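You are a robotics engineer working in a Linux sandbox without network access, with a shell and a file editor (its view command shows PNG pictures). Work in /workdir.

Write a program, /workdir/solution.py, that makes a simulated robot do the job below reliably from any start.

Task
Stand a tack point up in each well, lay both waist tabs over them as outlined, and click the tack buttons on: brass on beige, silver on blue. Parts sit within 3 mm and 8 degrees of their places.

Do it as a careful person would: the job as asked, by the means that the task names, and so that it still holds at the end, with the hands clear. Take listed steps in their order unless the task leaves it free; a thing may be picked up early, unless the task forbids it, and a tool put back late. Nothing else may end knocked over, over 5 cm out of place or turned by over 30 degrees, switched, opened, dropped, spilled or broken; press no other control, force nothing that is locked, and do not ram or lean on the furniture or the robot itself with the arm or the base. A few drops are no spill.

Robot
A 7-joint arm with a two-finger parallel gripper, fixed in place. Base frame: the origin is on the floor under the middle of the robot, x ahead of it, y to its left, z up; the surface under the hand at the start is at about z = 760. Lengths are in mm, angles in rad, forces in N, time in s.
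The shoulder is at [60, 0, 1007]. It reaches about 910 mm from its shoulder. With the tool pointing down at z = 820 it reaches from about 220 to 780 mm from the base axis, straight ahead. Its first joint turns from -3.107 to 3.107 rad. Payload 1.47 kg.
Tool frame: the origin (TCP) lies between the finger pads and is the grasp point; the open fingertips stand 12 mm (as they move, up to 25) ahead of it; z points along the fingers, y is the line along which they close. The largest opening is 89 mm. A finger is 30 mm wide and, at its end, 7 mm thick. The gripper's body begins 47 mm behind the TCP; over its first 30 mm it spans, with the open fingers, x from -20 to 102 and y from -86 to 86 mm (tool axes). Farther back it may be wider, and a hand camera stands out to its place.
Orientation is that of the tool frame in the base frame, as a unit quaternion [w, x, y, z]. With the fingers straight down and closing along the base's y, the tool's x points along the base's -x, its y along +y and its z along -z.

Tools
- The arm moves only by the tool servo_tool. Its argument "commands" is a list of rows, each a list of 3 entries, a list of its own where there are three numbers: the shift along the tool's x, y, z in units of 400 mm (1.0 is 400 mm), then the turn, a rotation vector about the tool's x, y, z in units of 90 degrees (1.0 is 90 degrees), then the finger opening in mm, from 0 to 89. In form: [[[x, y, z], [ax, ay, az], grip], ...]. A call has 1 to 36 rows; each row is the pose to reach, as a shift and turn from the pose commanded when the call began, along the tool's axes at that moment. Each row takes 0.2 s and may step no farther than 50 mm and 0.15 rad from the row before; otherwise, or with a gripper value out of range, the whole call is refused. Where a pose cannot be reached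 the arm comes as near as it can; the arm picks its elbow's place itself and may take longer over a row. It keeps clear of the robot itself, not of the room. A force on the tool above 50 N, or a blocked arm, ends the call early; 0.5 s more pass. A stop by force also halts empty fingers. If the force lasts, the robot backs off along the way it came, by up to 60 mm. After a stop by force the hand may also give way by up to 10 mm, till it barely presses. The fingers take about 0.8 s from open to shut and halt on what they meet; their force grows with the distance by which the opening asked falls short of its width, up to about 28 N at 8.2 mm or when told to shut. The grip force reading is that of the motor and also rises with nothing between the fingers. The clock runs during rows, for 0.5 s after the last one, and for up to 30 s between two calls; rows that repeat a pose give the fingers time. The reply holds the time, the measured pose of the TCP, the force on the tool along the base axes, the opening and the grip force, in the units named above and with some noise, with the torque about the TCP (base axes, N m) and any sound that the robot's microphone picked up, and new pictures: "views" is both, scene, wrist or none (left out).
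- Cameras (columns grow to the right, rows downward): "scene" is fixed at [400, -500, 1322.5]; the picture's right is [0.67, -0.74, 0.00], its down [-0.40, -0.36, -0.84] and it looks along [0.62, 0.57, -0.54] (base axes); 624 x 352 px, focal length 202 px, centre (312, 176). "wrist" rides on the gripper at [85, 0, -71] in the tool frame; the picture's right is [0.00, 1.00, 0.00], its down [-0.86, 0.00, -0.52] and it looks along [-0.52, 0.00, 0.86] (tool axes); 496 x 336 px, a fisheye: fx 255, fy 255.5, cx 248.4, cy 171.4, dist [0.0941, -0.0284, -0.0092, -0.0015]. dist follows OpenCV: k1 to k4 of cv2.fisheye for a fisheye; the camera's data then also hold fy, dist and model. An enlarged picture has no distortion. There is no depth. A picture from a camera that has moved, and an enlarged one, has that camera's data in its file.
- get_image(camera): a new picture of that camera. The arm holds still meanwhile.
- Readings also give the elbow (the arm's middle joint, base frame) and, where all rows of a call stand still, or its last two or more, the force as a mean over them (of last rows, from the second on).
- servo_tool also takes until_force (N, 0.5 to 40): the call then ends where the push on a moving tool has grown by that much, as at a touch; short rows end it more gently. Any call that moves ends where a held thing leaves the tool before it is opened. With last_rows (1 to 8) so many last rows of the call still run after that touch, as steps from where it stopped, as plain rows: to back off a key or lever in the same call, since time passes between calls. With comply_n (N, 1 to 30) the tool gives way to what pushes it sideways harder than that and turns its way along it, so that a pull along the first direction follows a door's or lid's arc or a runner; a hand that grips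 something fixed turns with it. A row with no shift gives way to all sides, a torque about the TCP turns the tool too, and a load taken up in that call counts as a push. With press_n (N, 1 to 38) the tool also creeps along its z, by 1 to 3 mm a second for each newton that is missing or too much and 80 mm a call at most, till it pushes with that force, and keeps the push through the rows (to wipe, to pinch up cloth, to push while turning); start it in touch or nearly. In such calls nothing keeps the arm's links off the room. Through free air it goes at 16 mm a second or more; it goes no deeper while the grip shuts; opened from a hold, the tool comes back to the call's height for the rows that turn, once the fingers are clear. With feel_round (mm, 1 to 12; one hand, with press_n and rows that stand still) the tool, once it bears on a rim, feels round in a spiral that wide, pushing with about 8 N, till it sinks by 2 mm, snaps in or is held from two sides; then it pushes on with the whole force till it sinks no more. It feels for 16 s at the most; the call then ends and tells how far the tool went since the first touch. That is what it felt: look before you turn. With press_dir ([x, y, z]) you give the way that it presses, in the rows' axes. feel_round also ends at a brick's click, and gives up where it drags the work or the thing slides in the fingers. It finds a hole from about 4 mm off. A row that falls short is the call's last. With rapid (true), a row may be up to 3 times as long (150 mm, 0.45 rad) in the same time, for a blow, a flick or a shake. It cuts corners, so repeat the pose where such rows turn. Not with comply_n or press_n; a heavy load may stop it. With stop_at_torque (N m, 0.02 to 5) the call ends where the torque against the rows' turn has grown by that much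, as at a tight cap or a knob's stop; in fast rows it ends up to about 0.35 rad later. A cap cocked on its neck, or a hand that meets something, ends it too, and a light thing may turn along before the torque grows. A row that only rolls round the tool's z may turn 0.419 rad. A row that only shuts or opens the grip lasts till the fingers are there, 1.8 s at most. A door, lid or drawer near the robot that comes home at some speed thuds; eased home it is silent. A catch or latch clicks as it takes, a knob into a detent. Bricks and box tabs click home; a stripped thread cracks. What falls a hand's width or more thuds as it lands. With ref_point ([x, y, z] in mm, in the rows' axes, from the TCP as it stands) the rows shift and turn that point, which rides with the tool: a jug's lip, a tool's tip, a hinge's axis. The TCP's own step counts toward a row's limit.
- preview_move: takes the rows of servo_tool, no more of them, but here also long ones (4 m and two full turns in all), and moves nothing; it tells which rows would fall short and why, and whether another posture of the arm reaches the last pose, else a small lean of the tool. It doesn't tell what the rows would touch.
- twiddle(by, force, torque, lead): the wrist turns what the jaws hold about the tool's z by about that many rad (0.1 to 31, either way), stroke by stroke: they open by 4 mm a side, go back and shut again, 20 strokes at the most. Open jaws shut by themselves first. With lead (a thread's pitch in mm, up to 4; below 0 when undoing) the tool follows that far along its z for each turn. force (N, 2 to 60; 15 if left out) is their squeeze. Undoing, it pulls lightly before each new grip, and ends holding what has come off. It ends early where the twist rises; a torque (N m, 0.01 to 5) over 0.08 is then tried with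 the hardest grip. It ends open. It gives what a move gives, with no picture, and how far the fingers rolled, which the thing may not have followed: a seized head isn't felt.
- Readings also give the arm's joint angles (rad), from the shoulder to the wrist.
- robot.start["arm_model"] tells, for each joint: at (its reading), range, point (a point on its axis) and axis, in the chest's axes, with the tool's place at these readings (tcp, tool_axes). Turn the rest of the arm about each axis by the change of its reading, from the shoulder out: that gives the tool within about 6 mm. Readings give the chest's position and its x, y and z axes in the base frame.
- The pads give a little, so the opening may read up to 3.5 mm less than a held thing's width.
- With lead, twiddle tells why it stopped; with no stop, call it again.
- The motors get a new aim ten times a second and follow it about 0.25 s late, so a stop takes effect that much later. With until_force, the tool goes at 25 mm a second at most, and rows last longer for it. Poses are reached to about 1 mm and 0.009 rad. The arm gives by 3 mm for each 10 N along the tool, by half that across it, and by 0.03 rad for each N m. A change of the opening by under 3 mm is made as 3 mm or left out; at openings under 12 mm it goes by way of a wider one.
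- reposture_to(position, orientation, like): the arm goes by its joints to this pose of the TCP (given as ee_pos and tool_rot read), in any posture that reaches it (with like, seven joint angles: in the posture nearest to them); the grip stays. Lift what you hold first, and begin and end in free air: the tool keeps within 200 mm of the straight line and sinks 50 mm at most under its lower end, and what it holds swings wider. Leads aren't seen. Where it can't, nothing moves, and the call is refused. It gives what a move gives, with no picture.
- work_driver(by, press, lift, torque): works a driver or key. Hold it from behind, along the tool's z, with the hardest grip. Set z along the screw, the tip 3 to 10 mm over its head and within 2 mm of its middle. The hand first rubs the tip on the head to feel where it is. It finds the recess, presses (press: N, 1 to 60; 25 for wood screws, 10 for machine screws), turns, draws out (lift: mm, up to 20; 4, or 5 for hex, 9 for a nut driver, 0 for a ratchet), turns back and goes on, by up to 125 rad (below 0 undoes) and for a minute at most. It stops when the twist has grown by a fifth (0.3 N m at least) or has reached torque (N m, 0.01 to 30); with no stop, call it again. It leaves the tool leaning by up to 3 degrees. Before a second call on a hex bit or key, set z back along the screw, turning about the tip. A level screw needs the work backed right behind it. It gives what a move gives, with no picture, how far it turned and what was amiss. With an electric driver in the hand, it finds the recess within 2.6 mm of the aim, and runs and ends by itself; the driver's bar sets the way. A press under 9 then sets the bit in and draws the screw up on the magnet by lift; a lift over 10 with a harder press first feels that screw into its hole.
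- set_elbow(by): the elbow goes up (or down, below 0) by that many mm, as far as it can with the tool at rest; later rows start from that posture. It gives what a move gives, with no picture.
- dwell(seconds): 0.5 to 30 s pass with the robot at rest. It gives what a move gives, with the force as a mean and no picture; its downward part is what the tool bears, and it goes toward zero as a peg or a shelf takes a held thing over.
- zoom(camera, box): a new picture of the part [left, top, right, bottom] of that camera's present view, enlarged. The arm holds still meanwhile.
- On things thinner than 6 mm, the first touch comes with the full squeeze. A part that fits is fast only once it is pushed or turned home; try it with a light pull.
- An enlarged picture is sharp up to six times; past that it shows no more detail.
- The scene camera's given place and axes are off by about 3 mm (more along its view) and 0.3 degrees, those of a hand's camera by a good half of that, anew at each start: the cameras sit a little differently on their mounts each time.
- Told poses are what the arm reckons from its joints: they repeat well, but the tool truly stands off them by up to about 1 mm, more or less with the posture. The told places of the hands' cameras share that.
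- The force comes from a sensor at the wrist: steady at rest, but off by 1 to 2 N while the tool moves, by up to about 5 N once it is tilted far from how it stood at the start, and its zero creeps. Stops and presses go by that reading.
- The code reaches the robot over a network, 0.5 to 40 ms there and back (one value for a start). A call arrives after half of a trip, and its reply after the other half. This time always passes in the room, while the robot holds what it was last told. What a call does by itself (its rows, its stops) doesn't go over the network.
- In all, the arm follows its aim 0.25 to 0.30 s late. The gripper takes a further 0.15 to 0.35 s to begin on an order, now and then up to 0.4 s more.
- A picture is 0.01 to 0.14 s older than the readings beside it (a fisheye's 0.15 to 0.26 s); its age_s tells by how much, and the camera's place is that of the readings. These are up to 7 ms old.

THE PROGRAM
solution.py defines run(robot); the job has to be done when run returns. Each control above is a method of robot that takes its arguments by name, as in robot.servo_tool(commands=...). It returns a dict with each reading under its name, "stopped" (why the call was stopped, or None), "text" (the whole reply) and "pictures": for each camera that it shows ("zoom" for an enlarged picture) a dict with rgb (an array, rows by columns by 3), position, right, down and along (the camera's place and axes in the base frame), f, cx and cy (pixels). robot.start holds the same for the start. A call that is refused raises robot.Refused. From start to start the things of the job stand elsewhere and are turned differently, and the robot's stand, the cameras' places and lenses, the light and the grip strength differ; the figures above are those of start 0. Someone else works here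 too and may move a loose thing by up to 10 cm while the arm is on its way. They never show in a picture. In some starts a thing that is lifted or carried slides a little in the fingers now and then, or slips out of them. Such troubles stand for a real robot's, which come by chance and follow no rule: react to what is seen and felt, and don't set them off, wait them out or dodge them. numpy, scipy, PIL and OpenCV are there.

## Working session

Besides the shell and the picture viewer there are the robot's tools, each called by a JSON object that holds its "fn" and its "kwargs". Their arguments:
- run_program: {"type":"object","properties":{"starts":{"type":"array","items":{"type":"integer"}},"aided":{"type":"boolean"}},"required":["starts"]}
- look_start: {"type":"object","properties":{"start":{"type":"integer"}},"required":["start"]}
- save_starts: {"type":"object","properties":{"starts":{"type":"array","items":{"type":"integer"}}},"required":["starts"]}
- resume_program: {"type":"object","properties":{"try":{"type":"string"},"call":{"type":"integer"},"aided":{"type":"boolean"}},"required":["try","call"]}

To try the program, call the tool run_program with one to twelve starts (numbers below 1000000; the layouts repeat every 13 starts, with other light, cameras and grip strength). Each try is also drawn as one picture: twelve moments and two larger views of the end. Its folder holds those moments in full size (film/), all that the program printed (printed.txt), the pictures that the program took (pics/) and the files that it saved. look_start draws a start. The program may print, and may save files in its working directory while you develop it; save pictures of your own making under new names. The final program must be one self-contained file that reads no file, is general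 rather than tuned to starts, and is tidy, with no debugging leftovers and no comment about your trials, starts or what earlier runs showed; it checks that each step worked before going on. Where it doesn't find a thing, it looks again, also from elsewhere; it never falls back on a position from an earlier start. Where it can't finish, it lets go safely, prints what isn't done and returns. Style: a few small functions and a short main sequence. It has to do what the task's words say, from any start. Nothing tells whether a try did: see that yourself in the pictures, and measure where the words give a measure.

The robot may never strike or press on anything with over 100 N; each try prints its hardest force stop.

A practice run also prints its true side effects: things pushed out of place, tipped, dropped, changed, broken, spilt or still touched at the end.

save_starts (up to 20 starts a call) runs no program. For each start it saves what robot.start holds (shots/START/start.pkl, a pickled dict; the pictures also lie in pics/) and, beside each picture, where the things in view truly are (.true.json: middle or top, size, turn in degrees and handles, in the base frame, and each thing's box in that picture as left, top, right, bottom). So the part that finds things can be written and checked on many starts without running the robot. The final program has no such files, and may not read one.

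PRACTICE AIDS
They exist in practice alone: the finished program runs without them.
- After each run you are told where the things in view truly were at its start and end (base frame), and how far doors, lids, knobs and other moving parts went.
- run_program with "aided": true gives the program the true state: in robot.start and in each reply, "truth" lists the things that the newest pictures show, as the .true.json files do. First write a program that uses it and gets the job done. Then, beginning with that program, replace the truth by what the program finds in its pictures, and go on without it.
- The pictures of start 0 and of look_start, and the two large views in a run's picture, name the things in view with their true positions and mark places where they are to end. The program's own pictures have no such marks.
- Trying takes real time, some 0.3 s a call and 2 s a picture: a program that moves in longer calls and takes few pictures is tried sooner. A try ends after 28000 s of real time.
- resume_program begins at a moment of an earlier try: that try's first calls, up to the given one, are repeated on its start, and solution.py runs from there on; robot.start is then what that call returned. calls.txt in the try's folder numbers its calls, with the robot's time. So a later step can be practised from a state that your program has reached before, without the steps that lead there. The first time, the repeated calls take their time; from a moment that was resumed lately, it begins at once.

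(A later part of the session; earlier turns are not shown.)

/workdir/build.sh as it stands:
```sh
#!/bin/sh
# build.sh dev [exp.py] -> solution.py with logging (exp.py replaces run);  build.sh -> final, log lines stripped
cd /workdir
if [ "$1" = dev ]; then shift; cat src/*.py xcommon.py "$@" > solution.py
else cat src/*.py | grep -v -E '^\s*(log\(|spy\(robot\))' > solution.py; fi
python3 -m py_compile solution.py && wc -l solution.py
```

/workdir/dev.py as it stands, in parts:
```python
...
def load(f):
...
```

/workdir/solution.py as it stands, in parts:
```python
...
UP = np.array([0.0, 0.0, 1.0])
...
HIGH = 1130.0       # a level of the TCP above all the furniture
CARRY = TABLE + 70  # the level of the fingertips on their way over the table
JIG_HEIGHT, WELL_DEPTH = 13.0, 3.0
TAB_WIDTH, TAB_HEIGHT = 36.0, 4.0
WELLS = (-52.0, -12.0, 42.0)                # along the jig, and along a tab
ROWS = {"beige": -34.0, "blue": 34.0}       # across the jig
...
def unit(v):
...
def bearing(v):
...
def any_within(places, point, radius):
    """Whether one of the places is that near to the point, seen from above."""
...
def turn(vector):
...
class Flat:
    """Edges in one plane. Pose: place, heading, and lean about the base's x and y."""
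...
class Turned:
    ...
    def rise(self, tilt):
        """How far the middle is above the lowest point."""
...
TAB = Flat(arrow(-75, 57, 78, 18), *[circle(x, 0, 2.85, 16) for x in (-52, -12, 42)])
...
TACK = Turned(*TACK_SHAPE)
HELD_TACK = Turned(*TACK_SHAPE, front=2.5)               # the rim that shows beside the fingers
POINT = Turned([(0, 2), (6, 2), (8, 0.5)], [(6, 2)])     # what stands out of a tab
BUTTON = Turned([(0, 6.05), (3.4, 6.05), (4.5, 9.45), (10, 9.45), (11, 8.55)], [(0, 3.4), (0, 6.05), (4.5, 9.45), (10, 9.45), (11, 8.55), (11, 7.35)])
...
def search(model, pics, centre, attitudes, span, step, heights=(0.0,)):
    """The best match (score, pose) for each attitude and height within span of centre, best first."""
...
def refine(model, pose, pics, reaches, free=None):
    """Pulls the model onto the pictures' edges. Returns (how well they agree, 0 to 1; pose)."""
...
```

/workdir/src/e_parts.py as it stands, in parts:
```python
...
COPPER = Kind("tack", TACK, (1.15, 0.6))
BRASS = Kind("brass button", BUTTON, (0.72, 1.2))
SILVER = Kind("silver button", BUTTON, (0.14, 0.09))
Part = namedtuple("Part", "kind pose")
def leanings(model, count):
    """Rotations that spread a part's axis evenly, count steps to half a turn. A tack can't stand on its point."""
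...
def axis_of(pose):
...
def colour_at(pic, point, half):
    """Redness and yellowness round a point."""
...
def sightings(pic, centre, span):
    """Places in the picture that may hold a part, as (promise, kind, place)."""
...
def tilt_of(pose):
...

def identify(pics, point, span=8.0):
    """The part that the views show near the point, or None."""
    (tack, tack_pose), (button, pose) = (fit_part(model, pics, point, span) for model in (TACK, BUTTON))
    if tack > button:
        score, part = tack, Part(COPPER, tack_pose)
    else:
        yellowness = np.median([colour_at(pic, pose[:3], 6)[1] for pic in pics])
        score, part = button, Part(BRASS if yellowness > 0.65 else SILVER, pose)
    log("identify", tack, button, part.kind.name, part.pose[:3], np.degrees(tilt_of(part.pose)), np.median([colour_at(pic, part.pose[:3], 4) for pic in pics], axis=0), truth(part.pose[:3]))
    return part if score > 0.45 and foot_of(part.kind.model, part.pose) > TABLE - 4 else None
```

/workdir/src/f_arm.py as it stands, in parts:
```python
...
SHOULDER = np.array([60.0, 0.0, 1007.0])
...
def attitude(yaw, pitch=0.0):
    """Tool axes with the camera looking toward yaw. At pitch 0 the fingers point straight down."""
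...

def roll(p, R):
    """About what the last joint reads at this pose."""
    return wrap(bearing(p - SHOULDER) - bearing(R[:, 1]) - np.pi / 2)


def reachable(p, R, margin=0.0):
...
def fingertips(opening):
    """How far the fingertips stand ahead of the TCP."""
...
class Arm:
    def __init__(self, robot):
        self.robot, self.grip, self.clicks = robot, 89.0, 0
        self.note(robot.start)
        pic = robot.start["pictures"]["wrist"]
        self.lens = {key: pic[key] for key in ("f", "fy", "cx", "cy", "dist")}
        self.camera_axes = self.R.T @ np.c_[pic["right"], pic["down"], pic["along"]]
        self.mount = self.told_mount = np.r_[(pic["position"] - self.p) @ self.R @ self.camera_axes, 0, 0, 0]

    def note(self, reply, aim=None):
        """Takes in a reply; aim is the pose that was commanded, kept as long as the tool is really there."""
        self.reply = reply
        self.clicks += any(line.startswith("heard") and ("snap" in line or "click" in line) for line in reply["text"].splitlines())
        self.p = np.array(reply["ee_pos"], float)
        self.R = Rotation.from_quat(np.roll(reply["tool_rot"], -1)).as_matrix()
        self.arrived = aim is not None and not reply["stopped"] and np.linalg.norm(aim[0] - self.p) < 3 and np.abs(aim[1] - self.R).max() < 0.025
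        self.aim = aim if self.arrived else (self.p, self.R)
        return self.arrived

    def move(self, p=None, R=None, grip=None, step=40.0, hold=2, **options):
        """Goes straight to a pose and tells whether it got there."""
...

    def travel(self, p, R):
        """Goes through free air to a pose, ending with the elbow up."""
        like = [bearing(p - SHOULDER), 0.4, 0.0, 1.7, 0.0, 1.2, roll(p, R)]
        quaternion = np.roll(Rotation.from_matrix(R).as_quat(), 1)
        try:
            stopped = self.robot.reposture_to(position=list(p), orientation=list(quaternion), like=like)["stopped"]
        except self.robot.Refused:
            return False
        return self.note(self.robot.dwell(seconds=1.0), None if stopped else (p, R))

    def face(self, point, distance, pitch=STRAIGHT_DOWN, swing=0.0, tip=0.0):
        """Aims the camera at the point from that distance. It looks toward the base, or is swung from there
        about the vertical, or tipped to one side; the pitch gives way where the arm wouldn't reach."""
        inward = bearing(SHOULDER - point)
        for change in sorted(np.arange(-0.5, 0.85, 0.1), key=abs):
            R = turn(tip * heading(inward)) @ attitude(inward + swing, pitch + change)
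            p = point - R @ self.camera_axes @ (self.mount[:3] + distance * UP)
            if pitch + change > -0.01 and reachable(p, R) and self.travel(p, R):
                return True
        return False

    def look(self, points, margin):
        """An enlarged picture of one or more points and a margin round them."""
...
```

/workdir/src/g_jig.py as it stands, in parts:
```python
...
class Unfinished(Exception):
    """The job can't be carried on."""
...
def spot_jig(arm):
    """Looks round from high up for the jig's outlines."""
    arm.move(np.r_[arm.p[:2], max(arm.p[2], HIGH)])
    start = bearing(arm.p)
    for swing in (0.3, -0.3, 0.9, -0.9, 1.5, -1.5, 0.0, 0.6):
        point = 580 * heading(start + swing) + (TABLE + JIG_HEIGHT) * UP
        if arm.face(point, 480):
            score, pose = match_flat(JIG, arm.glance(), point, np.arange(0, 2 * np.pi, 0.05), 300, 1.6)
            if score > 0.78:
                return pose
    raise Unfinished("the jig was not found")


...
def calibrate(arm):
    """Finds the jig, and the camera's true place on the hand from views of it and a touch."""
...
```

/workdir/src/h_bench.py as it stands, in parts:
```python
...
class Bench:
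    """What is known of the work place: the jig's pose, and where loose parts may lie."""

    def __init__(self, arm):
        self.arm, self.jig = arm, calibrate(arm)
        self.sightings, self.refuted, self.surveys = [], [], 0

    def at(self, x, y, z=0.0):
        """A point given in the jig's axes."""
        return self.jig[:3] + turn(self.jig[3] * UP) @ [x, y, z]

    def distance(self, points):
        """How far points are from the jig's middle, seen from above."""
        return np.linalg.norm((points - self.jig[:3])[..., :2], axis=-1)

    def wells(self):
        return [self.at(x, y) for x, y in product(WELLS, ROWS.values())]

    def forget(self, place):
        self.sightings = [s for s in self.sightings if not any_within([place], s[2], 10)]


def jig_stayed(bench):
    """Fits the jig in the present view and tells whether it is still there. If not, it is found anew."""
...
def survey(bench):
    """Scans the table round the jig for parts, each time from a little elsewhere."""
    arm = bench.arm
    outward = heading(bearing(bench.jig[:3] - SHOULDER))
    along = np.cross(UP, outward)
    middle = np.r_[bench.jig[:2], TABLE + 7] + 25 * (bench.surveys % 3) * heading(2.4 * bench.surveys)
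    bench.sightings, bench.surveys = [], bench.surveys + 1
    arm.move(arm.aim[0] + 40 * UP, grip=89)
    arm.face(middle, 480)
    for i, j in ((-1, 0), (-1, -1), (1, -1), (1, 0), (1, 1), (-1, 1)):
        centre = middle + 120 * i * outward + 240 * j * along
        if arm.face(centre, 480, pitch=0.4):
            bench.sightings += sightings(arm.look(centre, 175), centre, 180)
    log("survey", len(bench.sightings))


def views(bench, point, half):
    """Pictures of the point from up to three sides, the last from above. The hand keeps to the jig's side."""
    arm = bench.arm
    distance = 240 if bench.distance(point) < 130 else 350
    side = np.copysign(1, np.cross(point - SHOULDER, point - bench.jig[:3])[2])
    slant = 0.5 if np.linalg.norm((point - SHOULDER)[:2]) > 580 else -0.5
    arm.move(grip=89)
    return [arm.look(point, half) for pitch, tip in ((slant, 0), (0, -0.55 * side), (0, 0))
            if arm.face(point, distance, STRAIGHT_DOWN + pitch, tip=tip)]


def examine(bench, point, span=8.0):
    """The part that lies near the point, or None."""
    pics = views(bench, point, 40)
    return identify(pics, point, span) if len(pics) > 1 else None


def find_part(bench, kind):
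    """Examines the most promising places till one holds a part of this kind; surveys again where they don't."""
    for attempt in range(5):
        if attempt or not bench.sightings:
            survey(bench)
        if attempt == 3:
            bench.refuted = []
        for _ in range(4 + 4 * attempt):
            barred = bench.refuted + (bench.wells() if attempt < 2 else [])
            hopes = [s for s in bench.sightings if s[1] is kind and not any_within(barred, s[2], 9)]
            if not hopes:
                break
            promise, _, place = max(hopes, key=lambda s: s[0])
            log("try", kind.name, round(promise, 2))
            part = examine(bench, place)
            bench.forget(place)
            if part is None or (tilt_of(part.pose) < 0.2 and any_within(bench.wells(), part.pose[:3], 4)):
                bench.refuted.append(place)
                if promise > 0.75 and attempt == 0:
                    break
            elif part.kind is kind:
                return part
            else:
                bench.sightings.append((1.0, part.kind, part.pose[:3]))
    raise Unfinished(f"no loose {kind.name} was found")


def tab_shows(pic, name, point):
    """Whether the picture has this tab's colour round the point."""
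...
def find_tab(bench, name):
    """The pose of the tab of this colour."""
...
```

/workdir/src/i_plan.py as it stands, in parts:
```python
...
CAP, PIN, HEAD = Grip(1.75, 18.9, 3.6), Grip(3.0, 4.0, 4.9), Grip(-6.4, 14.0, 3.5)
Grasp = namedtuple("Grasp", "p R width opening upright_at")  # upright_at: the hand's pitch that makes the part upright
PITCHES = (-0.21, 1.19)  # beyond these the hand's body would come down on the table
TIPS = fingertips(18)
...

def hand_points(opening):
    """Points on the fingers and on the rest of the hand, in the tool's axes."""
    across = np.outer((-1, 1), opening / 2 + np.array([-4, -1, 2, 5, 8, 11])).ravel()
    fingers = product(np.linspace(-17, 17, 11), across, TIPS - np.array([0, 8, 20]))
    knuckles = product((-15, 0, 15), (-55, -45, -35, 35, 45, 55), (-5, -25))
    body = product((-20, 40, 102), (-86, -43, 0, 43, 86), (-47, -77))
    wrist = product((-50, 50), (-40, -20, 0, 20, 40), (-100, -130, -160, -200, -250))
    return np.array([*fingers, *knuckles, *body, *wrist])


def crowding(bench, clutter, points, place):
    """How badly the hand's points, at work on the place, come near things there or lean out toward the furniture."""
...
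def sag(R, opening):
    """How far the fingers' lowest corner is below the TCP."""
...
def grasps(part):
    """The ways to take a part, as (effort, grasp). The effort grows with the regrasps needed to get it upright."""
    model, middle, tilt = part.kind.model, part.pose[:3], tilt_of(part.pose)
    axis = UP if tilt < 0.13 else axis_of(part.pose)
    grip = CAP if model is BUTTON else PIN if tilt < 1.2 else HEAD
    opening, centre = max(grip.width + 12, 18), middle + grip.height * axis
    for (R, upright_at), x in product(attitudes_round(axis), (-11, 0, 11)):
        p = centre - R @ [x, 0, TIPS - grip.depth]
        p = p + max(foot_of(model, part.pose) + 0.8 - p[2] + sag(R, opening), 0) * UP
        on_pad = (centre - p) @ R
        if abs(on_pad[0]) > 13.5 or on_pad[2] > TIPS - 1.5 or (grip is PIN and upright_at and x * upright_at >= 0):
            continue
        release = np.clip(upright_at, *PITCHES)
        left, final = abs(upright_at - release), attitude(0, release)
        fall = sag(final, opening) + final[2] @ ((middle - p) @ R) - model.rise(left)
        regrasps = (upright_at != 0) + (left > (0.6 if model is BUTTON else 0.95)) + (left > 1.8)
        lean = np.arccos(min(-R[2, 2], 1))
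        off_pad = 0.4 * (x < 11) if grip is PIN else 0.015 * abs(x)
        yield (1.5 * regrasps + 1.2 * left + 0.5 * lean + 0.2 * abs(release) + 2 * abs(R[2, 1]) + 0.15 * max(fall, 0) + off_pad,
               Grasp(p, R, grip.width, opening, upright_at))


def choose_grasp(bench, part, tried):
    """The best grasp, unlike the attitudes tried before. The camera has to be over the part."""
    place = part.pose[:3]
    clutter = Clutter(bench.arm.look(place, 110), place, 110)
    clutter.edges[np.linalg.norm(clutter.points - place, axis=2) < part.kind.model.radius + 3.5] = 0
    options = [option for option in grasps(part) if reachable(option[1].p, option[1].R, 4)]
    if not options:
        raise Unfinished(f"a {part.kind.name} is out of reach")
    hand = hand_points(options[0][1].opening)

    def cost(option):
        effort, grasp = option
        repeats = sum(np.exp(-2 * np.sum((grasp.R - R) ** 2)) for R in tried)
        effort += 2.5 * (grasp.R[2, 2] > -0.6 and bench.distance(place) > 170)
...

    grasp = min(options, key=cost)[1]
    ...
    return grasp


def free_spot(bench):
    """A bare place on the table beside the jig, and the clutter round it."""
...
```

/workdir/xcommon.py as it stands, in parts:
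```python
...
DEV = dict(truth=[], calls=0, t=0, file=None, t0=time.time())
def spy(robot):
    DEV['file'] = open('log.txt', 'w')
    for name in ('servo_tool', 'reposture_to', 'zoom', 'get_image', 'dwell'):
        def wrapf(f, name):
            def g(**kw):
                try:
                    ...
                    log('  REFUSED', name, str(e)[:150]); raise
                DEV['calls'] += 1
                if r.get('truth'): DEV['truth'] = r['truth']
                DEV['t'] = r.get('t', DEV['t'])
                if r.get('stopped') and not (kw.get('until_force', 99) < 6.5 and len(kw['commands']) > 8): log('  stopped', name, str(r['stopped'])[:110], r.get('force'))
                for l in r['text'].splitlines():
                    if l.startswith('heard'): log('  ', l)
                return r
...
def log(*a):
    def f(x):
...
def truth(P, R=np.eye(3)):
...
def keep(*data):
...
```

```bash
cd /workdir && cp -r src src_v1 && python3 - <<'E'
import re
def sub(f, a, b, n=1):
    s=open('src/'+f).read(); assert s.count(a)>=1,(f,a); open('src/'+f,'w').write(s.replace(a,b) if n==0 else s.replace(a,b,n))

# ---- arm
sub('f_arm.py','''        self.robot, self.grip, self.clicks = robot, 89.0, 0
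''','''        self.robot, self.grip, self.clicks, self.pops = robot, 89.0, 0, 0
''')
sub('f_arm.py','''        self.clicks += any(line.startswith("heard") and ("snap" in line or "click" in line) for line in reply["text"].splitlines())
''','''        heard = " ".join(line for line in reply["text"].splitlines() if line.startswith("heard"))
        self.clicks += "snap" in heard or "click" in heard
        self.pops += "pop" in heard
''')
sub('f_arm.py','''    def travel(self, p, R):
        """Goes through free air to a pose, ending with the elbow up."""
        like = [bearing(p - SHOULDER), 0.4, 0.0, 1.7, 0.0, 1.2, roll(p, R)]
        quaternion = np.roll(Rotation.from_matrix(R).as_quat(), 1)
        try:
            stopped = self.robot.reposture_to(position=list(p), orientation=list(quaternion), like=like)["stopped"]
        except self.robot.Refused:
            return False
        return self.note(self.robot.dwell(seconds=1.0), None if stopped else (p, R))
''','''    def rise(self, level, step=40.0):
        """Goes straight up to the level, if it is lower."""
        if self.p[2] < level - 1:
            self.move(np.r_[self.aim[0][:2], level], step=step)

    def travel(self, p, R):
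        """Goes through free air to a pose, ending with the elbow up. Where there is no way, it tries from higher up."""
        like = [bearing(p - SHOULDER), 0.4, 0.0, 1.7, 0.0, 1.2, roll(p, R)]
        quaternion = np.roll(Rotation.from_matrix(R).as_quat(), 1)
        for level in (CARRY, CARRY + 180):
            self.rise(level)
            try:
                stopped = self.robot.reposture_to(position=list(p), orientation=list(quaternion), like=like)["stopped"]
            except self.robot.Refused:
                continue
            return self.note(self.robot.dwell(seconds=1.0), None if stopped else (p, R))
        return False
''')
sub('f_arm.py','''        inward = bearing(SHOULDER - point)
''','''        inward = bearing(SHOULDER - point)
        self.rise(CARRY + 70)
''')
sub('f_arm.py','''def roll(p, R):''','''def levelled(R):
    """The attitude next to R with the fingers straight down."""
    return attitude(bearing(R[:, 1]) - np.pi / 2)


def roll(p, R):''')
sub('g_jig.py','''    arm.move(np.r_[arm.p[:2], max(arm.p[2], HIGH)])
''','''    arm.rise(HIGH)
''')

# ---- identify
sub('e_parts.py','''def identify(pics, point, span=8.0):''','''def identify(pics, point, span):''')
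sub('e_parts.py','''    if tack > button:
        score, part = tack, Part(COPPER, tack_pose)
    else:
        yellowness = np.median([colour_at(pic, pose[:3], 6)[1] for pic in pics])
        score, part = button, Part(BRASS if yellowness > 0.65 else SILVER, pose)
''','''    if tack > button:
        redness = max(colour_at(pic, tack_pose[:3], 4)[0] for pic in pics)
        score, part = tack - 0.1 * (redness < 0.5), Part(COPPER, tack_pose)
    else:
        yellowness = np.median([colour_at(pic, pose[:3], 6)[1] for pic in pics])
        score, part = button, Part(BRASS if yellowness > 0.65 else SILVER, pose)
''')

# ---- bench
sub('h_bench.py','''    """What is known of the work place: the jig's pose, and where loose parts may lie."""

    def __init__(self, arm):
        self.arm, self.jig = arm, calibrate(arm)
        self.sightings, self.refuted, self.surveys = [], [], 0
''','''    """What is known of the work place."""

    def __init__(self, arm):
        self.arm, self.jig = arm, None
        self.sightings, self.surveys = [], 0  # where loose parts may lie
        self.refuted, self.misses = [], []    # places that held no part; places and attitudes of failed grasps
        self.hold = None                      # on the thing in the fingers
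        self.between_pads = 0.0               # the tool's y at which the camera sees a held tack
        self.clicked = {}                     # for each button that is on, how many pops had been heard by then
''')
sub('h_bench.py','''    def forget(self, place):
        self.sightings = [s for s in self.sightings if not any_within([place], s[2], 10)]
''','''    def missed_at(self, place):
        """The attitudes of the grasps that failed there."""
        return [R for spot, R in self.misses if any_within([spot], place, 10)]
''')
sub('h_bench.py','''    arm.move(arm.aim[0] + 40 * UP, grip=89)
''','''    arm.move(grip=89)
''',0)
sub('h_bench.py','''def examine(bench, point, span=8.0):
    """The part that lies near the point, or None."""
    pics = views(bench, point, 40)
    return identify(pics, point, span) if len(pics) > 1 else None
''','''def examine(bench, point):
    """The part that lies at the point or else near it, or None."""
    pics = views(bench, point, 45)
    return (identify(pics, point, 12) or identify(pics, point, 28)) if len(pics) > 1 else None
''')
sub('h_bench.py','''            promise, _, place = max(hopes, key=lambda s: s[0])
            log("try", kind.name, round(promise, 2))
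            part = examine(bench, place)
            bench.forget(place)
''','''            promise, _, place = max(hopes, key=lambda s: s[0] - 0.15 * len(bench.missed_at(s[2])))
            log("try", kind.name, round(promise, 2), place[:2])
            part = examine(bench, place)
            bench.sightings = [s for s in bench.sightings if not any_within([place], s[2], 10)]
''')

# ---- plan
sub('i_plan.py','''Grasp = namedtuple("Grasp", "p R width opening upright_at")  # upright_at: the hand's pitch that makes the part upright
''','''Grasp = namedtuple("Grasp", "p R width upright_at final")  # the hand's pitch that makes the part upright; no regrasp follows
''')
sub('i_plan.py','''def hand_points(opening):
    """Points on the fingers and on the rest of the hand, in the tool's axes."""
    across = np.outer((-1, 1), opening / 2''','''def opening_for(width):
    return max(width + 12, 18)


def hand_points(width):
    """Points on the fingers, open for a thing of that width, and on the rest of the hand, in the tool's axes."""
    across = np.outer((-1, 1), opening_for(width) / 2''')
sub('i_plan.py','''    axis = UP if tilt < 0.13 else axis_of(part.pose)
''','''    upright = tilt < 0.13
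    axis = UP if upright else axis_of(part.pose)
''')
sub('i_plan.py','''    opening, centre = max(grip.width + 12, 18), middle''','''    opening, centre = opening_for(grip.width), middle''')
sub('i_plan.py','''        left, final = abs(upright_at - release), attitude(0, release)
        fall = sag(final, opening) + final[2] @ ((middle - p) @ R) - model.rise(left)
        regrasps = (upright_at != 0) + (left''','''        left, pitched = abs(upright_at - release), attitude(0, release)
        fall = sag(pitched, opening) + pitched[2] @ ((middle - p) @ R) - model.rise(left)
        final = upright and upright_at == 0
        regrasps = (not final) + (left''')
sub('i_plan.py','''Grasp(p, R, grip.width, opening, upright_at))''','''Grasp(p, R, grip.width, upright_at, final))''')
sub('i_plan.py','''def choose_grasp(bench, part, tried):
    """The best grasp, unlike the attitudes tried before. The camera has to be over the part."""
    place = part.pose[:3]
''','''def choose_grasp(bench, part):
    """The best grasp that is unlike those that failed there. The camera has to be over the part."""
    place, tried = part.pose[:3], bench.missed_at(part.pose[:3])
''')
sub('i_plan.py','''    hand = hand_points(options[0][1].opening)''','''    hand = hand_points(options[0][1].width)''')
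E
cat > src/j_handle.py <<'E'

# ---------------------------------------------------------------- handling

Hold = namedtuple("Hold", "width middle axes origin")  # of the held thing, in the tool's axes; the tool's pose as it took it


def carried(p, R):
    """The place over p at which the fingers clear all that lies on the table."""
    return np.r_[p[:2], CARRY + sag(R, 20)]


def near_jig(bench, p):
    """The first place on the way from p to the jig that is clear of the furniture and in easy reach."""
    way = np.linspace(p, np.r_[bench.jig[:2], p[2]], 40)
    easy = (bench.distance(way) < 150) & (np.linalg.norm((way - SHOULDER)[:, :2], axis=1) < 695)
    return way[easy.argmax() if easy.any() else -1]


def approach(bench, p, R):
    """Comes to the pose from above. The hand travels upright, leans only near the jig, and feels its way from there."""
    arm, over = bench.arm, carried(p, R)
    return (arm.travel(near_jig(bench, over), levelled(R)) and (R[2, 2] < -0.999 or arm.move(R=R))
            and arm.move(over, R, until_force=8) and arm.move(p, until_force=6))


def withdraw(bench):
    """Goes up, and back toward the jig with the hand upright."""
    arm = bench.arm
    arm.rise(carried(*arm.aim)[2], step=15)
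    arm.move(near_jig(bench, arm.aim[0]), levelled(arm.aim[1]))


def lower(arm, p, force, beyond=3.0):
    """Goes slowly down to p, and on beyond it, till something is touched. Tells how far above p the tool stays."""
    arm.move(p - beyond * UP, step=1.0, until_force=force)
    log("  lower", arm.p - p, (arm.reply["stopped"] or "")[:60])
    return arm.p[2] - p[2]


def thread(arm, p, catch, play, force):
    """Lowers to p. Where the held thing stays on an edge, catch higher, it tries by play to each side.
    Tells how far above p the tool stays."""
    for side in ((0, 0), (1, 0), (-1, 0), (0, 1), (0, -1), (0, 0)):
        aim = p + play * arm.aim[1][:, :2] @ side + (catch + 6) * UP
        arm.rise(aim[2], step=5)
        if not arm.move(aim, until_force=6) or lower(arm, np.r_[aim[:2], p[2]], force) < catch / 2:
            break
    return arm.p[2] - p[2]


def holding(bench):
    """Whether the fingers are as far apart as the thing that they took is wide."""
    return bench.hold is not None and -2.5 < bench.arm.reply["opening"] - bench.hold.width < 2


def seize(bench, p, R, width, middle, axes, squeeze):
    """Goes down round a thing with this middle and these axes, and shuts the fingers unless something is in the way."""
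    arm = bench.arm
    if arm.move(p + 12 * unit(UP - R[2, 1] * R[:, 1]), R, until_force=6) and lower(arm, p, 3, 0) < 2.6:
        if not arm.arrived:
            arm.move(arm.p + 0.7 * UP)
        bench.hold = Hold(width, (middle - arm.p) @ arm.R, arm.R.T @ axes, (arm.p, arm.R))
        arm.move(grip=squeeze)
        log("shut", arm.reply["opening"], arm.reply["force"])
        if not holding(bench):
            arm.move(grip=opening_for(width))


def let_go(bench):
    bench.arm.move(grip=opening_for(bench.hold.width) + 2, hold=4)
    bench.hold = None
    withdraw(bench)


def put_back(bench):
    """Lays the held thing where it came from."""
    arm, (p, R) = bench.arm, bench.hold.origin
    log("put back", p)
    withdraw(bench)
    if holding(bench):
        approach(bench, p + 15 * UP, R)
        lower(arm, np.r_[arm.p[:2], p[2]], 3)
    let_go(bench)


def refind(arm, model, pose, span):
    """A part's match and pose in a close picture, given its level and lean."""
    pic = arm.look(pose[:3], 16 + span)
    _, pose = search(model, [pic], pose[:3], [pose[3:]], span, 0.3)[0]
    _, pose = refine(model, pose, [pic], (0.7, 0.4, 0.4), free=[0, 1])
    return search(model, [pic], pose[:3], [pose[3:]], 0.25, 0.25)[0][0], pose


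def pick(bench, part, grasp):
    """Takes a part up, after a last close look at it. Tells whether it is in the fingers."""
    arm, bench.hold = bench.arm, None
    arm.move(grip=opening_for(grasp.width))
    if approach(bench, grasp.p + 28 * unit(UP - grasp.R[2, 1] * grasp.R[:, 1]), grasp.R):
        score, pose = refind(arm, part.kind.model, part.pose, 6)
        log("near", score, pose[:3] - part.pose[:3], truth(pose[:3]))
        if score > 0.4:
            seize(bench, grasp.p + pose[:3] - part.pose[:3], grasp.R, grasp.width, pose[:3], turn([pose[3], pose[4], 0]), 0)
    withdraw(bench)
    log("picked", holding(bench), arm.reply["opening"])
    return holding(bench)


def set_down(bench, part, grasp, spot, clutter):
    """Puts the held part on the spot, as near to upright as the hand can pitch."""
    hand, pitch = hand_points(grasp.width), np.clip(grasp.upright_at, *PITCHES)
    middle = spot + part.kind.model.rise(abs(grasp.upright_at - pitch)) * UP
    poses = [(middle - R @ bench.hold.middle, R) for R in (attitude(yaw, pitch) for yaw in np.arange(36) * np.pi / 18)]
    poses.sort(key=lambda f: crowding(bench, clutter, f[0] + hand @ f[1].T, spot) + 0.2 * np.abs(f[1] - grasp.R).sum())
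    for p, R in islice((pose for pose in poses if reachable(*pose)), 0, 18, 3):
        if approach(bench, p + 15 * UP, R) and lower(bench.arm, p, 2.5) < 8 or not holding(bench):
            log("set down", bench.arm.p - p, "roll", roll(p, R), bench.arm.reply["opening"], truth(middle))
            return let_go(bench)
        withdraw(bench)
    put_back(bench)


def fetch(bench, kind, part=None):
    """Ends with a part of this kind upright in the fingers. One that lies tilted or far off is first stood up nearby."""
    for _ in range(16):
        part = part if part and part.kind is kind else find_part(bench, kind)
        grasp = choose_grasp(bench, part)
        spot, clutter = (None, None) if grasp.final else free_spot(bench)
        if not pick(bench, part, grasp):
            bench.misses.append((part.pose[:3], grasp.R))
            bench.sightings.append((1.0, kind, part.pose[:3]))
            part = examine(bench, part.pose[:3]) if len(bench.missed_at(part.pose[:3])) < 3 else None
        elif grasp.final:
            return
        else:
            set_down(bench, part, grasp, spot, clutter)
            part = examine(bench, spot + 7 * UP)
    raise Unfinished(f"a {kind.name} could not be taken up")
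E
cat > src/k_steps.py <<'E'

# ---------------------------------------------------------------- tacks

def over_jig(bench, x, y, yaws=(np.pi / 2, -np.pi / 2)):
    """Brings the hand over a place on the jig, and makes sure that the jig is still there."""
    for _ in range(4):
        point = bench.at(x, y)
        R = min((attitude(bench.jig[3] + yaw) for yaw in yaws), key=lambda R: abs(roll(point, R)))
        if bench.arm.travel(carried(point, R), R) and jig_stayed(bench):
            return
    raise Unfinished("the hand could not be brought over the jig")


def upright_near(arm, model, point, radius, least):
    """The middle of an upright part within that radius of the point and on its level, or None."""
    score, pose = refind(arm, model, np.r_[point, 0, 0], radius + 2)
    log("upright", model.height, model.front, score, pose[:3] - point, truth(point), keep(model.height, model.front, point))
    return pose[:3] if score > least and np.linalg.norm(pose[:3] - point) < radius else None


def seen_in_hand(bench, model, least):
    """The held part's middle in the tool's axes, or None unless it shows upright. It may have slid down the pads."""
    arm, middle = bench.arm, bench.hold.middle
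    seen = upright_near(arm, model, arm.p + arm.R @ middle, 5, least)
    if seen is None:
        return None
    eye, seen = (np.array([arm.seen["position"], seen]) - arm.p) @ arm.R
    log("in hand", middle, seen, eye + (seen - eye) * (middle[0] - eye[0]) / (seen[0] - eye[0]))
    return eye + (seen - eye) * (middle[0] - eye[0]) / (seen[0] - eye[0])


def tack_seat(bench, x, y):
    return bench.at(x, y, TACK.height / 2 - WELL_DEPTH)


def tack_stands(bench, x, y):
    """Whether a close look shows a tack upright in this well."""
    middle = upright_near(bench.arm, TACK, tack_seat(bench, x, y), 1.8, 0.65)
    if middle is None:
        return False
    _, pose = search(TACK, [bench.arm.seen], middle, [a for a in leanings(TACK, 21) if np.linalg.norm(a) < 0.35], 2, 0.3)[0]
    log("lean", np.degrees(tilt_of(refine(TACK, pose, [bench.arm.seen], (0.7, 0.4, 0.4), free=[0, 1, 3, 4])[1])))
    return tilt_of(refine(TACK, pose, [bench.arm.seen], (0.7, 0.4, 0.4), free=[0, 1, 3, 4])[1]) < 0.19


def stands_at(part, kind, seat, radius):
    return part is not None and part.kind is kind and tilt_of(part.pose) < 0.12 and np.linalg.norm(part.pose[:3] - seat) < radius


def put_tack(bench, x, y):
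    """Lets the held tack down into this well."""
    arm, middle = bench.arm, bench.hold.middle
    seen = seen_in_hand(bench, HELD_TACK, 0.6) if middle[0] > 8 else None
    if seen is not None:
        middle, bench.between_pads = seen, seen[1]
    p = tack_seat(bench, x, y) - arm.aim[1] @ [middle[0], bench.between_pads, middle[2]]
    return thread(arm, p, WELL_DEPTH, 0.9, 3) < WELL_DEPTH + 3


def stand_tack(bench, x, y, disturbed=False):
    """Sees to it that a tack stands in this well."""
    for attempt in range(8):
        over_jig(bench, x, y)
        if tack_stands(bench, x, y):
            return
        part = examine(bench, tack_seat(bench, x, y)) if attempt or disturbed else None
        if stands_at(part, COPPER, tack_seat(bench, x, y), 1.6):
            return
        fetch(bench, COPPER, part)
        over_jig(bench, x, y)
        (let_go if holding(bench) and put_tack(bench, x, y) else put_back)(bench)
    raise Unfinished("a tack would not stand in its well")


# ---------------------------------------------------------------- tabs

def take_tab(bench, pose):
    """Takes the tab that lies at about this pose by its edges. Tells whether it is in the fingers."""
    arm, bench.hold = bench.arm, None
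    flip = min((0, np.pi), key=lambda f: max(abs(roll(at[:3], attitude(at[3] + f))) for at in (pose, bench.jig)))

    def grasp(lift):
        axes = Flat.axes(pose)
        return pose[:3] + axes @ [-3.5, 0, fingertips(TAB_WIDTH) - TAB_HEIGHT - 1.5 + lift], axes @ attitude(flip)

    arm.move(grip=opening_for(TAB_WIDTH) + 2)
    if approach(bench, *grasp(45)):
        pic = arm.look(TAB.at(pose), 10)
        score, pose = search(TAB, [pic], pose[:3], [pose[3:] + [yaw, 0, 0] for yaw in np.linspace(-0.04, 0.04, 5)], 7, 0.6)[0]
        _, pose = refine(TAB, pose, [pic], (1.5, 1, 0.6), free=[0, 1, 3])
        log("tab near", score, pose[:3], np.degrees(pose[3:]), truth(pose[:3] - 2 * UP))
        if score > 0.5:
            seize(bench, *grasp(0), TAB_WIDTH, pose[:3], Flat.axes(pose), TAB_WIDTH - 8.5)
    withdraw(bench)
    return holding(bench)


def refit_tab(arm, hold):
    """The hold on the tab as the camera sees it now."""
    axes = arm.R @ hold.axes
    pose = np.r_[arm.p + arm.R @ hold.middle, bearing(axes[:, 0]), np.cross(UP, axes[:, 2])[:2]]
    pic = arm.look(TAB.at(pose), 8)
    log("tab guess", keep(pose))
    quality, pose = refine(TAB, pose, [pic], (4, 3, 2, 1.5, 1, 0.6))
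    seen = hold._replace(middle=(pose[:3] - arm.p) @ arm.R, axes=arm.R.T @ Flat.axes(pose))
    log("tab in hand", quality, hold.middle, seen.middle, np.degrees(Rotation.from_matrix(seen.axes @ hold.axes.T).as_rotvec()), truth(pose[:3] - 2 * UP, arm.R))
    return seen if quality > 0.4 else hold


def put_tab(bench, y):
    """Threads the held tab onto the tacks of this row, if they all stand. Tells whether it got down."""
    arm = bench.arm
    over_jig(bench, 0, -y, [0 if bench.hold.axes[0, 0] < 0 else np.pi])
    tacks = [upright_near(arm, TACK, tack_seat(bench, x, y), 2.5, 0.57) for x in WELLS]
    if not holding(bench) or any(tack is None for tack in tacks):
        return False
    hold = refit_tab(arm, bench.hold)
    offset = np.mean([tack - tack_seat(bench, x, y) for x, tack in zip(WELLS, tacks)], axis=0)
    R = Flat.axes(bench.jig) @ hold.axes.T
    p = bench.at(0, y, TAB_HEIGHT) + offset - R @ hold.middle
    return approach(bench, p + 35 * UP, R) and thread(arm, p, TACK.height - WELL_DEPTH, 1.5, 4) < 6


def point_through(bench, name, x, radius):
    """Where the tack in this well stands out of the tab, at the tab's top, or None."""
    arm, up = bench.arm, POINT.height / 2 * UP
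    middle = upright_near(arm, POINT, bench.at(x, ROWS[name], TAB_HEIGHT) + up, radius, 0.5)
    log("colours", colour_at(arm.seen, bench.at(x, ROWS[name], TAB_HEIGHT), 10), middle is not None and colour_at(arm.seen, middle, 1.5))
    return middle - up if middle is not None and tab_shows(arm.seen, name, middle - up) else None


def lay_tab(bench, name):
    """Lays the tab over the tacks of its row, till all three show through it."""
    home = None
    for _ in range(6):
        if not take_tab(bench, find_tab(bench, name)):
            continue
        home = home or bench.hold.origin
        bench.hold = bench.hold._replace(origin=home)
        if put_tab(bench, ROWS[name]):
            let_go(bench)
            if all(point_through(bench, name, x, 3) is not None for x in WELLS):
                return
        elif holding(bench):
            put_back(bench)
            for x in WELLS:
                stand_tack(bench, x, ROWS[name], disturbed=True)
    raise Unfinished(f"the {name} tab would not go over its tacks")


# ---------------------------------------------------------------- buttons

def button_seat(bench, name, x):
    """The middle of a button that is home."""
    return bench.at(x, ROWS[name], TAB_HEIGHT + BUTTON.height / 2)


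def put_button(bench, name, x, least):
    """Lets the held button down onto the tack in this well, if it shows upright. Tells whether it got down."""
    arm, point = bench.arm, point_through(bench, name, x, 5)
    seat = button_seat(bench, name, x) if point is None else point + BUTTON.height / 2 * UP
    middle = seen_in_hand(bench, BUTTON, least)
    return middle is not None and thread(arm, seat - arm.aim[1] @ middle, POINT.height, 1.8, 6) < POINT.height / 2


def press_home(bench, seat):
    """Presses on a button's cap with the shut fingers, harder and harder, till it clicks. Tells whether it is home."""
    arm, heard = bench.arm, bench.arm.clicks
    p = seat + (BUTTON.height / 2 + fingertips(0)) * UP
    arm.move(grip=0)
    if arm.move(p + 8 * UP, until_force=6) and abs(lower(arm, p, 3)) < 3:
        for force in (15, 22, 30, 38, 38):
            if arm.clicks == heard:
                arm.move(hold=12, press_n=force, comply_n=3)
                log("press", force, arm.reply["force"], arm.p - p, arm.clicks - heard, arm.reply["stopped"])
    home = arm.clicks > heard or -2.5 < arm.p[2] - p[2] < -0.2
    arm.move(arm.p + 10 * UP, step=4)
    withdraw(bench)
    arm.move(grip=32)
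    return home


def click_button(bench, kind, name, x):
    """Sees to it that a button is clicked onto the tack in this well."""
    arm = bench.arm
    for attempt in range(9):
        over_jig(bench, x, ROWS[name])
        seat = button_seat(bench, name, x)
        middle = upright_near(arm, BUTTON, seat + UP / 2, 2.8, 0.6)
        part = examine(bench, seat) if middle is None and (attempt or (name, x) in bench.clicked) else None
        if stands_at(part, kind, seat, 2.8):
            middle = part.pose[:3]
            over_jig(bench, x, ROWS[name])
        if middle is None:
            bench.clicked.pop((name, x), None)
            fetch(bench, kind, part)
            over_jig(bench, x, ROWS[name])
            (let_go if holding(bench) and put_button(bench, name, x, 0.66 - 0.06 * attempt) else put_back)(bench)
        elif bench.clicked.get((name, x)) == arm.pops or press_home(bench, np.r_[middle[:2], seat[2]]):
            bench.clicked[name, x] = arm.pops
            return
    raise Unfinished(f"a {kind.name} would not click on")

E
cat > src/z_main.py <<'E'

def run(robot):
    spy(robot)
    bench = Bench(Arm(robot))
    log("start", DEV.update(arm=bench.arm))
    tacks = [(f"tack {n + 1} of the {name} row", stand_tack, (x, y)) for name, y in ROWS.items() for n, x in enumerate(WELLS)]
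    tabs = [(f"the {name} tab", lay_tab, (name,)) for name in ROWS]
    buttons = [(f"{kind.name} {n + 1}", click_button, (kind, name, x))
               for name, kind in (("beige", BRASS), ("blue", SILVER)) for n, x in enumerate(WELLS)]
    steps = tacks + tabs + buttons + [(f"the last check of {label}", *rest) for label, *rest in buttons]
    try:
        bench.jig = calibrate(bench.arm)
        while steps:
            _, step, arguments = steps[0]
            log("=====", steps[0][0])
            step(bench, *arguments)
            steps.pop(0)
    except Unfinished as trouble:
        print(f"Stopped: {trouble}. Not done: {', '.join(label for label, _, _ in steps)}.")
        if bench.hold:
            put_back(bench)
    bench.arm.rise(CARRY + 100)
    log("end")
E
cat >> xcommon.py <<'E'
def fk_points(q, pts):
    M = DEV['model']; T = np.eye(4)
    for a, c, ax, v in zip(M['at'], M['point'], M['axis'], q):
        Rj = turn(unit(np.array(ax, float)) * (v - a)); J = np.eye(4); J[:3, :3] = Rj; J[:3, 3] = c - Rj @ c; T = T @ J
    P = np.array(M['tcp']) + pts @ np.array(M['tool_axes'])
    return P @ T[:3, :3].T + T[:3, 3] + [0, 0, 1007]
def path_check(q0, q1):
    pts = np.vstack([hand_points(8)[::3], [[0, 0, 25], [120, 0, -71]]])
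    z = [fk_points(np.array(q0) * (1 - s) + np.array(q1) * s, pts)[:, 2].min() for s in np.linspace(0, 1, 15)]
    if min(z) < 822: log('  LOWPATH', round(min(z)), round(z[0]), round(z[-1]), np.array(q0), np.array(q1))
E
python3 - <<'E'
s=open('/workdir/xcommon.py').read()
s=s.replace("""    DEV['file'] = open('log.txt', 'w')
""","""    DEV['file'] = open('log.txt', 'w'); DEV['model'] = robot.start.get('arm_model') or pickle.loads(MODEL); DEV['q'] = robot.start.get('joint angles')
""")
s=s.replace("""                DEV['calls'] += 1
""","""                DEV['calls'] += 1
                if r.get('joint angles'):
                    if name == 'reposture_to' and DEV['q']: path_check(DEV['q'], r['joint angles'])
                    DEV['q'] = r['joint angles']
""")
import pickle
m=pickle.load(open('/workdir/shots/0/start.pkl','rb'))['arm_model']
s=s.replace("robot.start.get('arm_model') or pickle.loads(MODEL)","robot.start.get('arm_model') or MODEL")
s+="MODEL = %r\n"%({k:m[k] for k in ('at','point','axis','tcp','tool_axes')},)
open('/workdir/xcommon.py','w').write(s)
E
./build.sh dev; python3 -m pyflakes solution.py 2>/dev/null | head; python3 - <<'E'
import numpy as np
g={}; exec(open('/workdir/solution.py').read(),g)
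g['DEV']['model']=g['MODEL']
q=np.array(g['MODEL']['at']); print(g['fk_points'](q,np.array([[0,0,0.],[85,0,-71]])))
q2=q+[0.3,0,0,0,0,0,0.]; print(g['fk_points'](q2,np.array([[0,0,0.]])))
print(len([a for a in g['leanings'](g['TACK'],21) if np.linalg.norm(a)<.35]))
E
```

```text
1202 solution.py
[[ 434.3   236.5   998.2 ]
 [ 349.29  236.41 1069.18]]
[[347.69 336.55 998.2 ]]
19
```

```bash
cd /workdir && python3 - <<'E'
def sub(f, a, b, n=1):
    s=open('src/'+f).read(); assert s.count(a)>=1,(f,a); open('src/'+f,'w').write(s.replace(a,b) if n==0 else s.replace(a,b,n))
sub('h_bench.py','''    """The part that lies at the point or else near it, or None."""
    pics = views(bench, point, 45)
    return (identify(pics, point, 12) or identify(pics, point, 28)) if len(pics) > 1 else None
''','''    """The part that lies at the point or else near it, or None. What is already set in other wells doesn't count."""
    pics = views(bench, point, 45)
    part = (identify(pics, point, 12) or identify(pics, point, 28)) if len(pics) > 1 else None
    others = [well for well in bench.wells() if not any_within([point], well, 0.01)]
    return None if part is None or (tilt_of(part.pose) < 0.3 and any_within(others, part.pose[:3], 4)) else part
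''')
sub('h_bench.py','''            if part is None or (tilt_of(part.pose) < 0.2 and any_within(bench.wells(), part.pose[:3], 4)):
''','''            if part is None:
''')
sub('h_bench.py','s[0] - 0.15 * len','s[0] - 0.04 * len')
sub('j_handle.py','''            bench.sightings.append((1.0, kind, part.pose[:3]))
            part = examine(bench, part.pose[:3]) if len(bench.missed_at(part.pose[:3])) < 3 else None
''','''            part = examine(bench, part.pose[:3]) if len(bench.missed_at(part.pose[:3])) % 3 else None
''')
sub('k_steps.py','''def stands_at(part, kind, seat, radius):
    return part is not None and part.kind is kind and tilt_of(part.pose) < 0.12 and np.linalg.norm(part.pose[:3] - seat) < radius


''','')
sub('k_steps.py','''        part = examine(bench, tack_seat(bench, x, y)) if attempt or disturbed else None
        if stands_at(part, COPPER, tack_seat(bench, x, y), 1.6):
            return
''','''        seat = tack_seat(bench, x, y)
        part = examine(bench, seat) if attempt or disturbed else None
        if part and part.kind is COPPER and tilt_of(part.pose) < 0.12 and np.linalg.norm(part.pose[:3] - seat) < 1.6:
            return
''')
sub('k_steps.py','''        if stands_at(part, kind, seat, 2.8):
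''','''        if part and np.linalg.norm(part.pose[:3] - seat) < 3:
''')
sub('k_steps.py','''    arm.move(grip=32)
''','')
sub('z_main.py','except Unfinished as trouble','except (Unfinished, robot.Refused) as trouble')
E
./build.sh dev
```

```text
1199 solution.py
```

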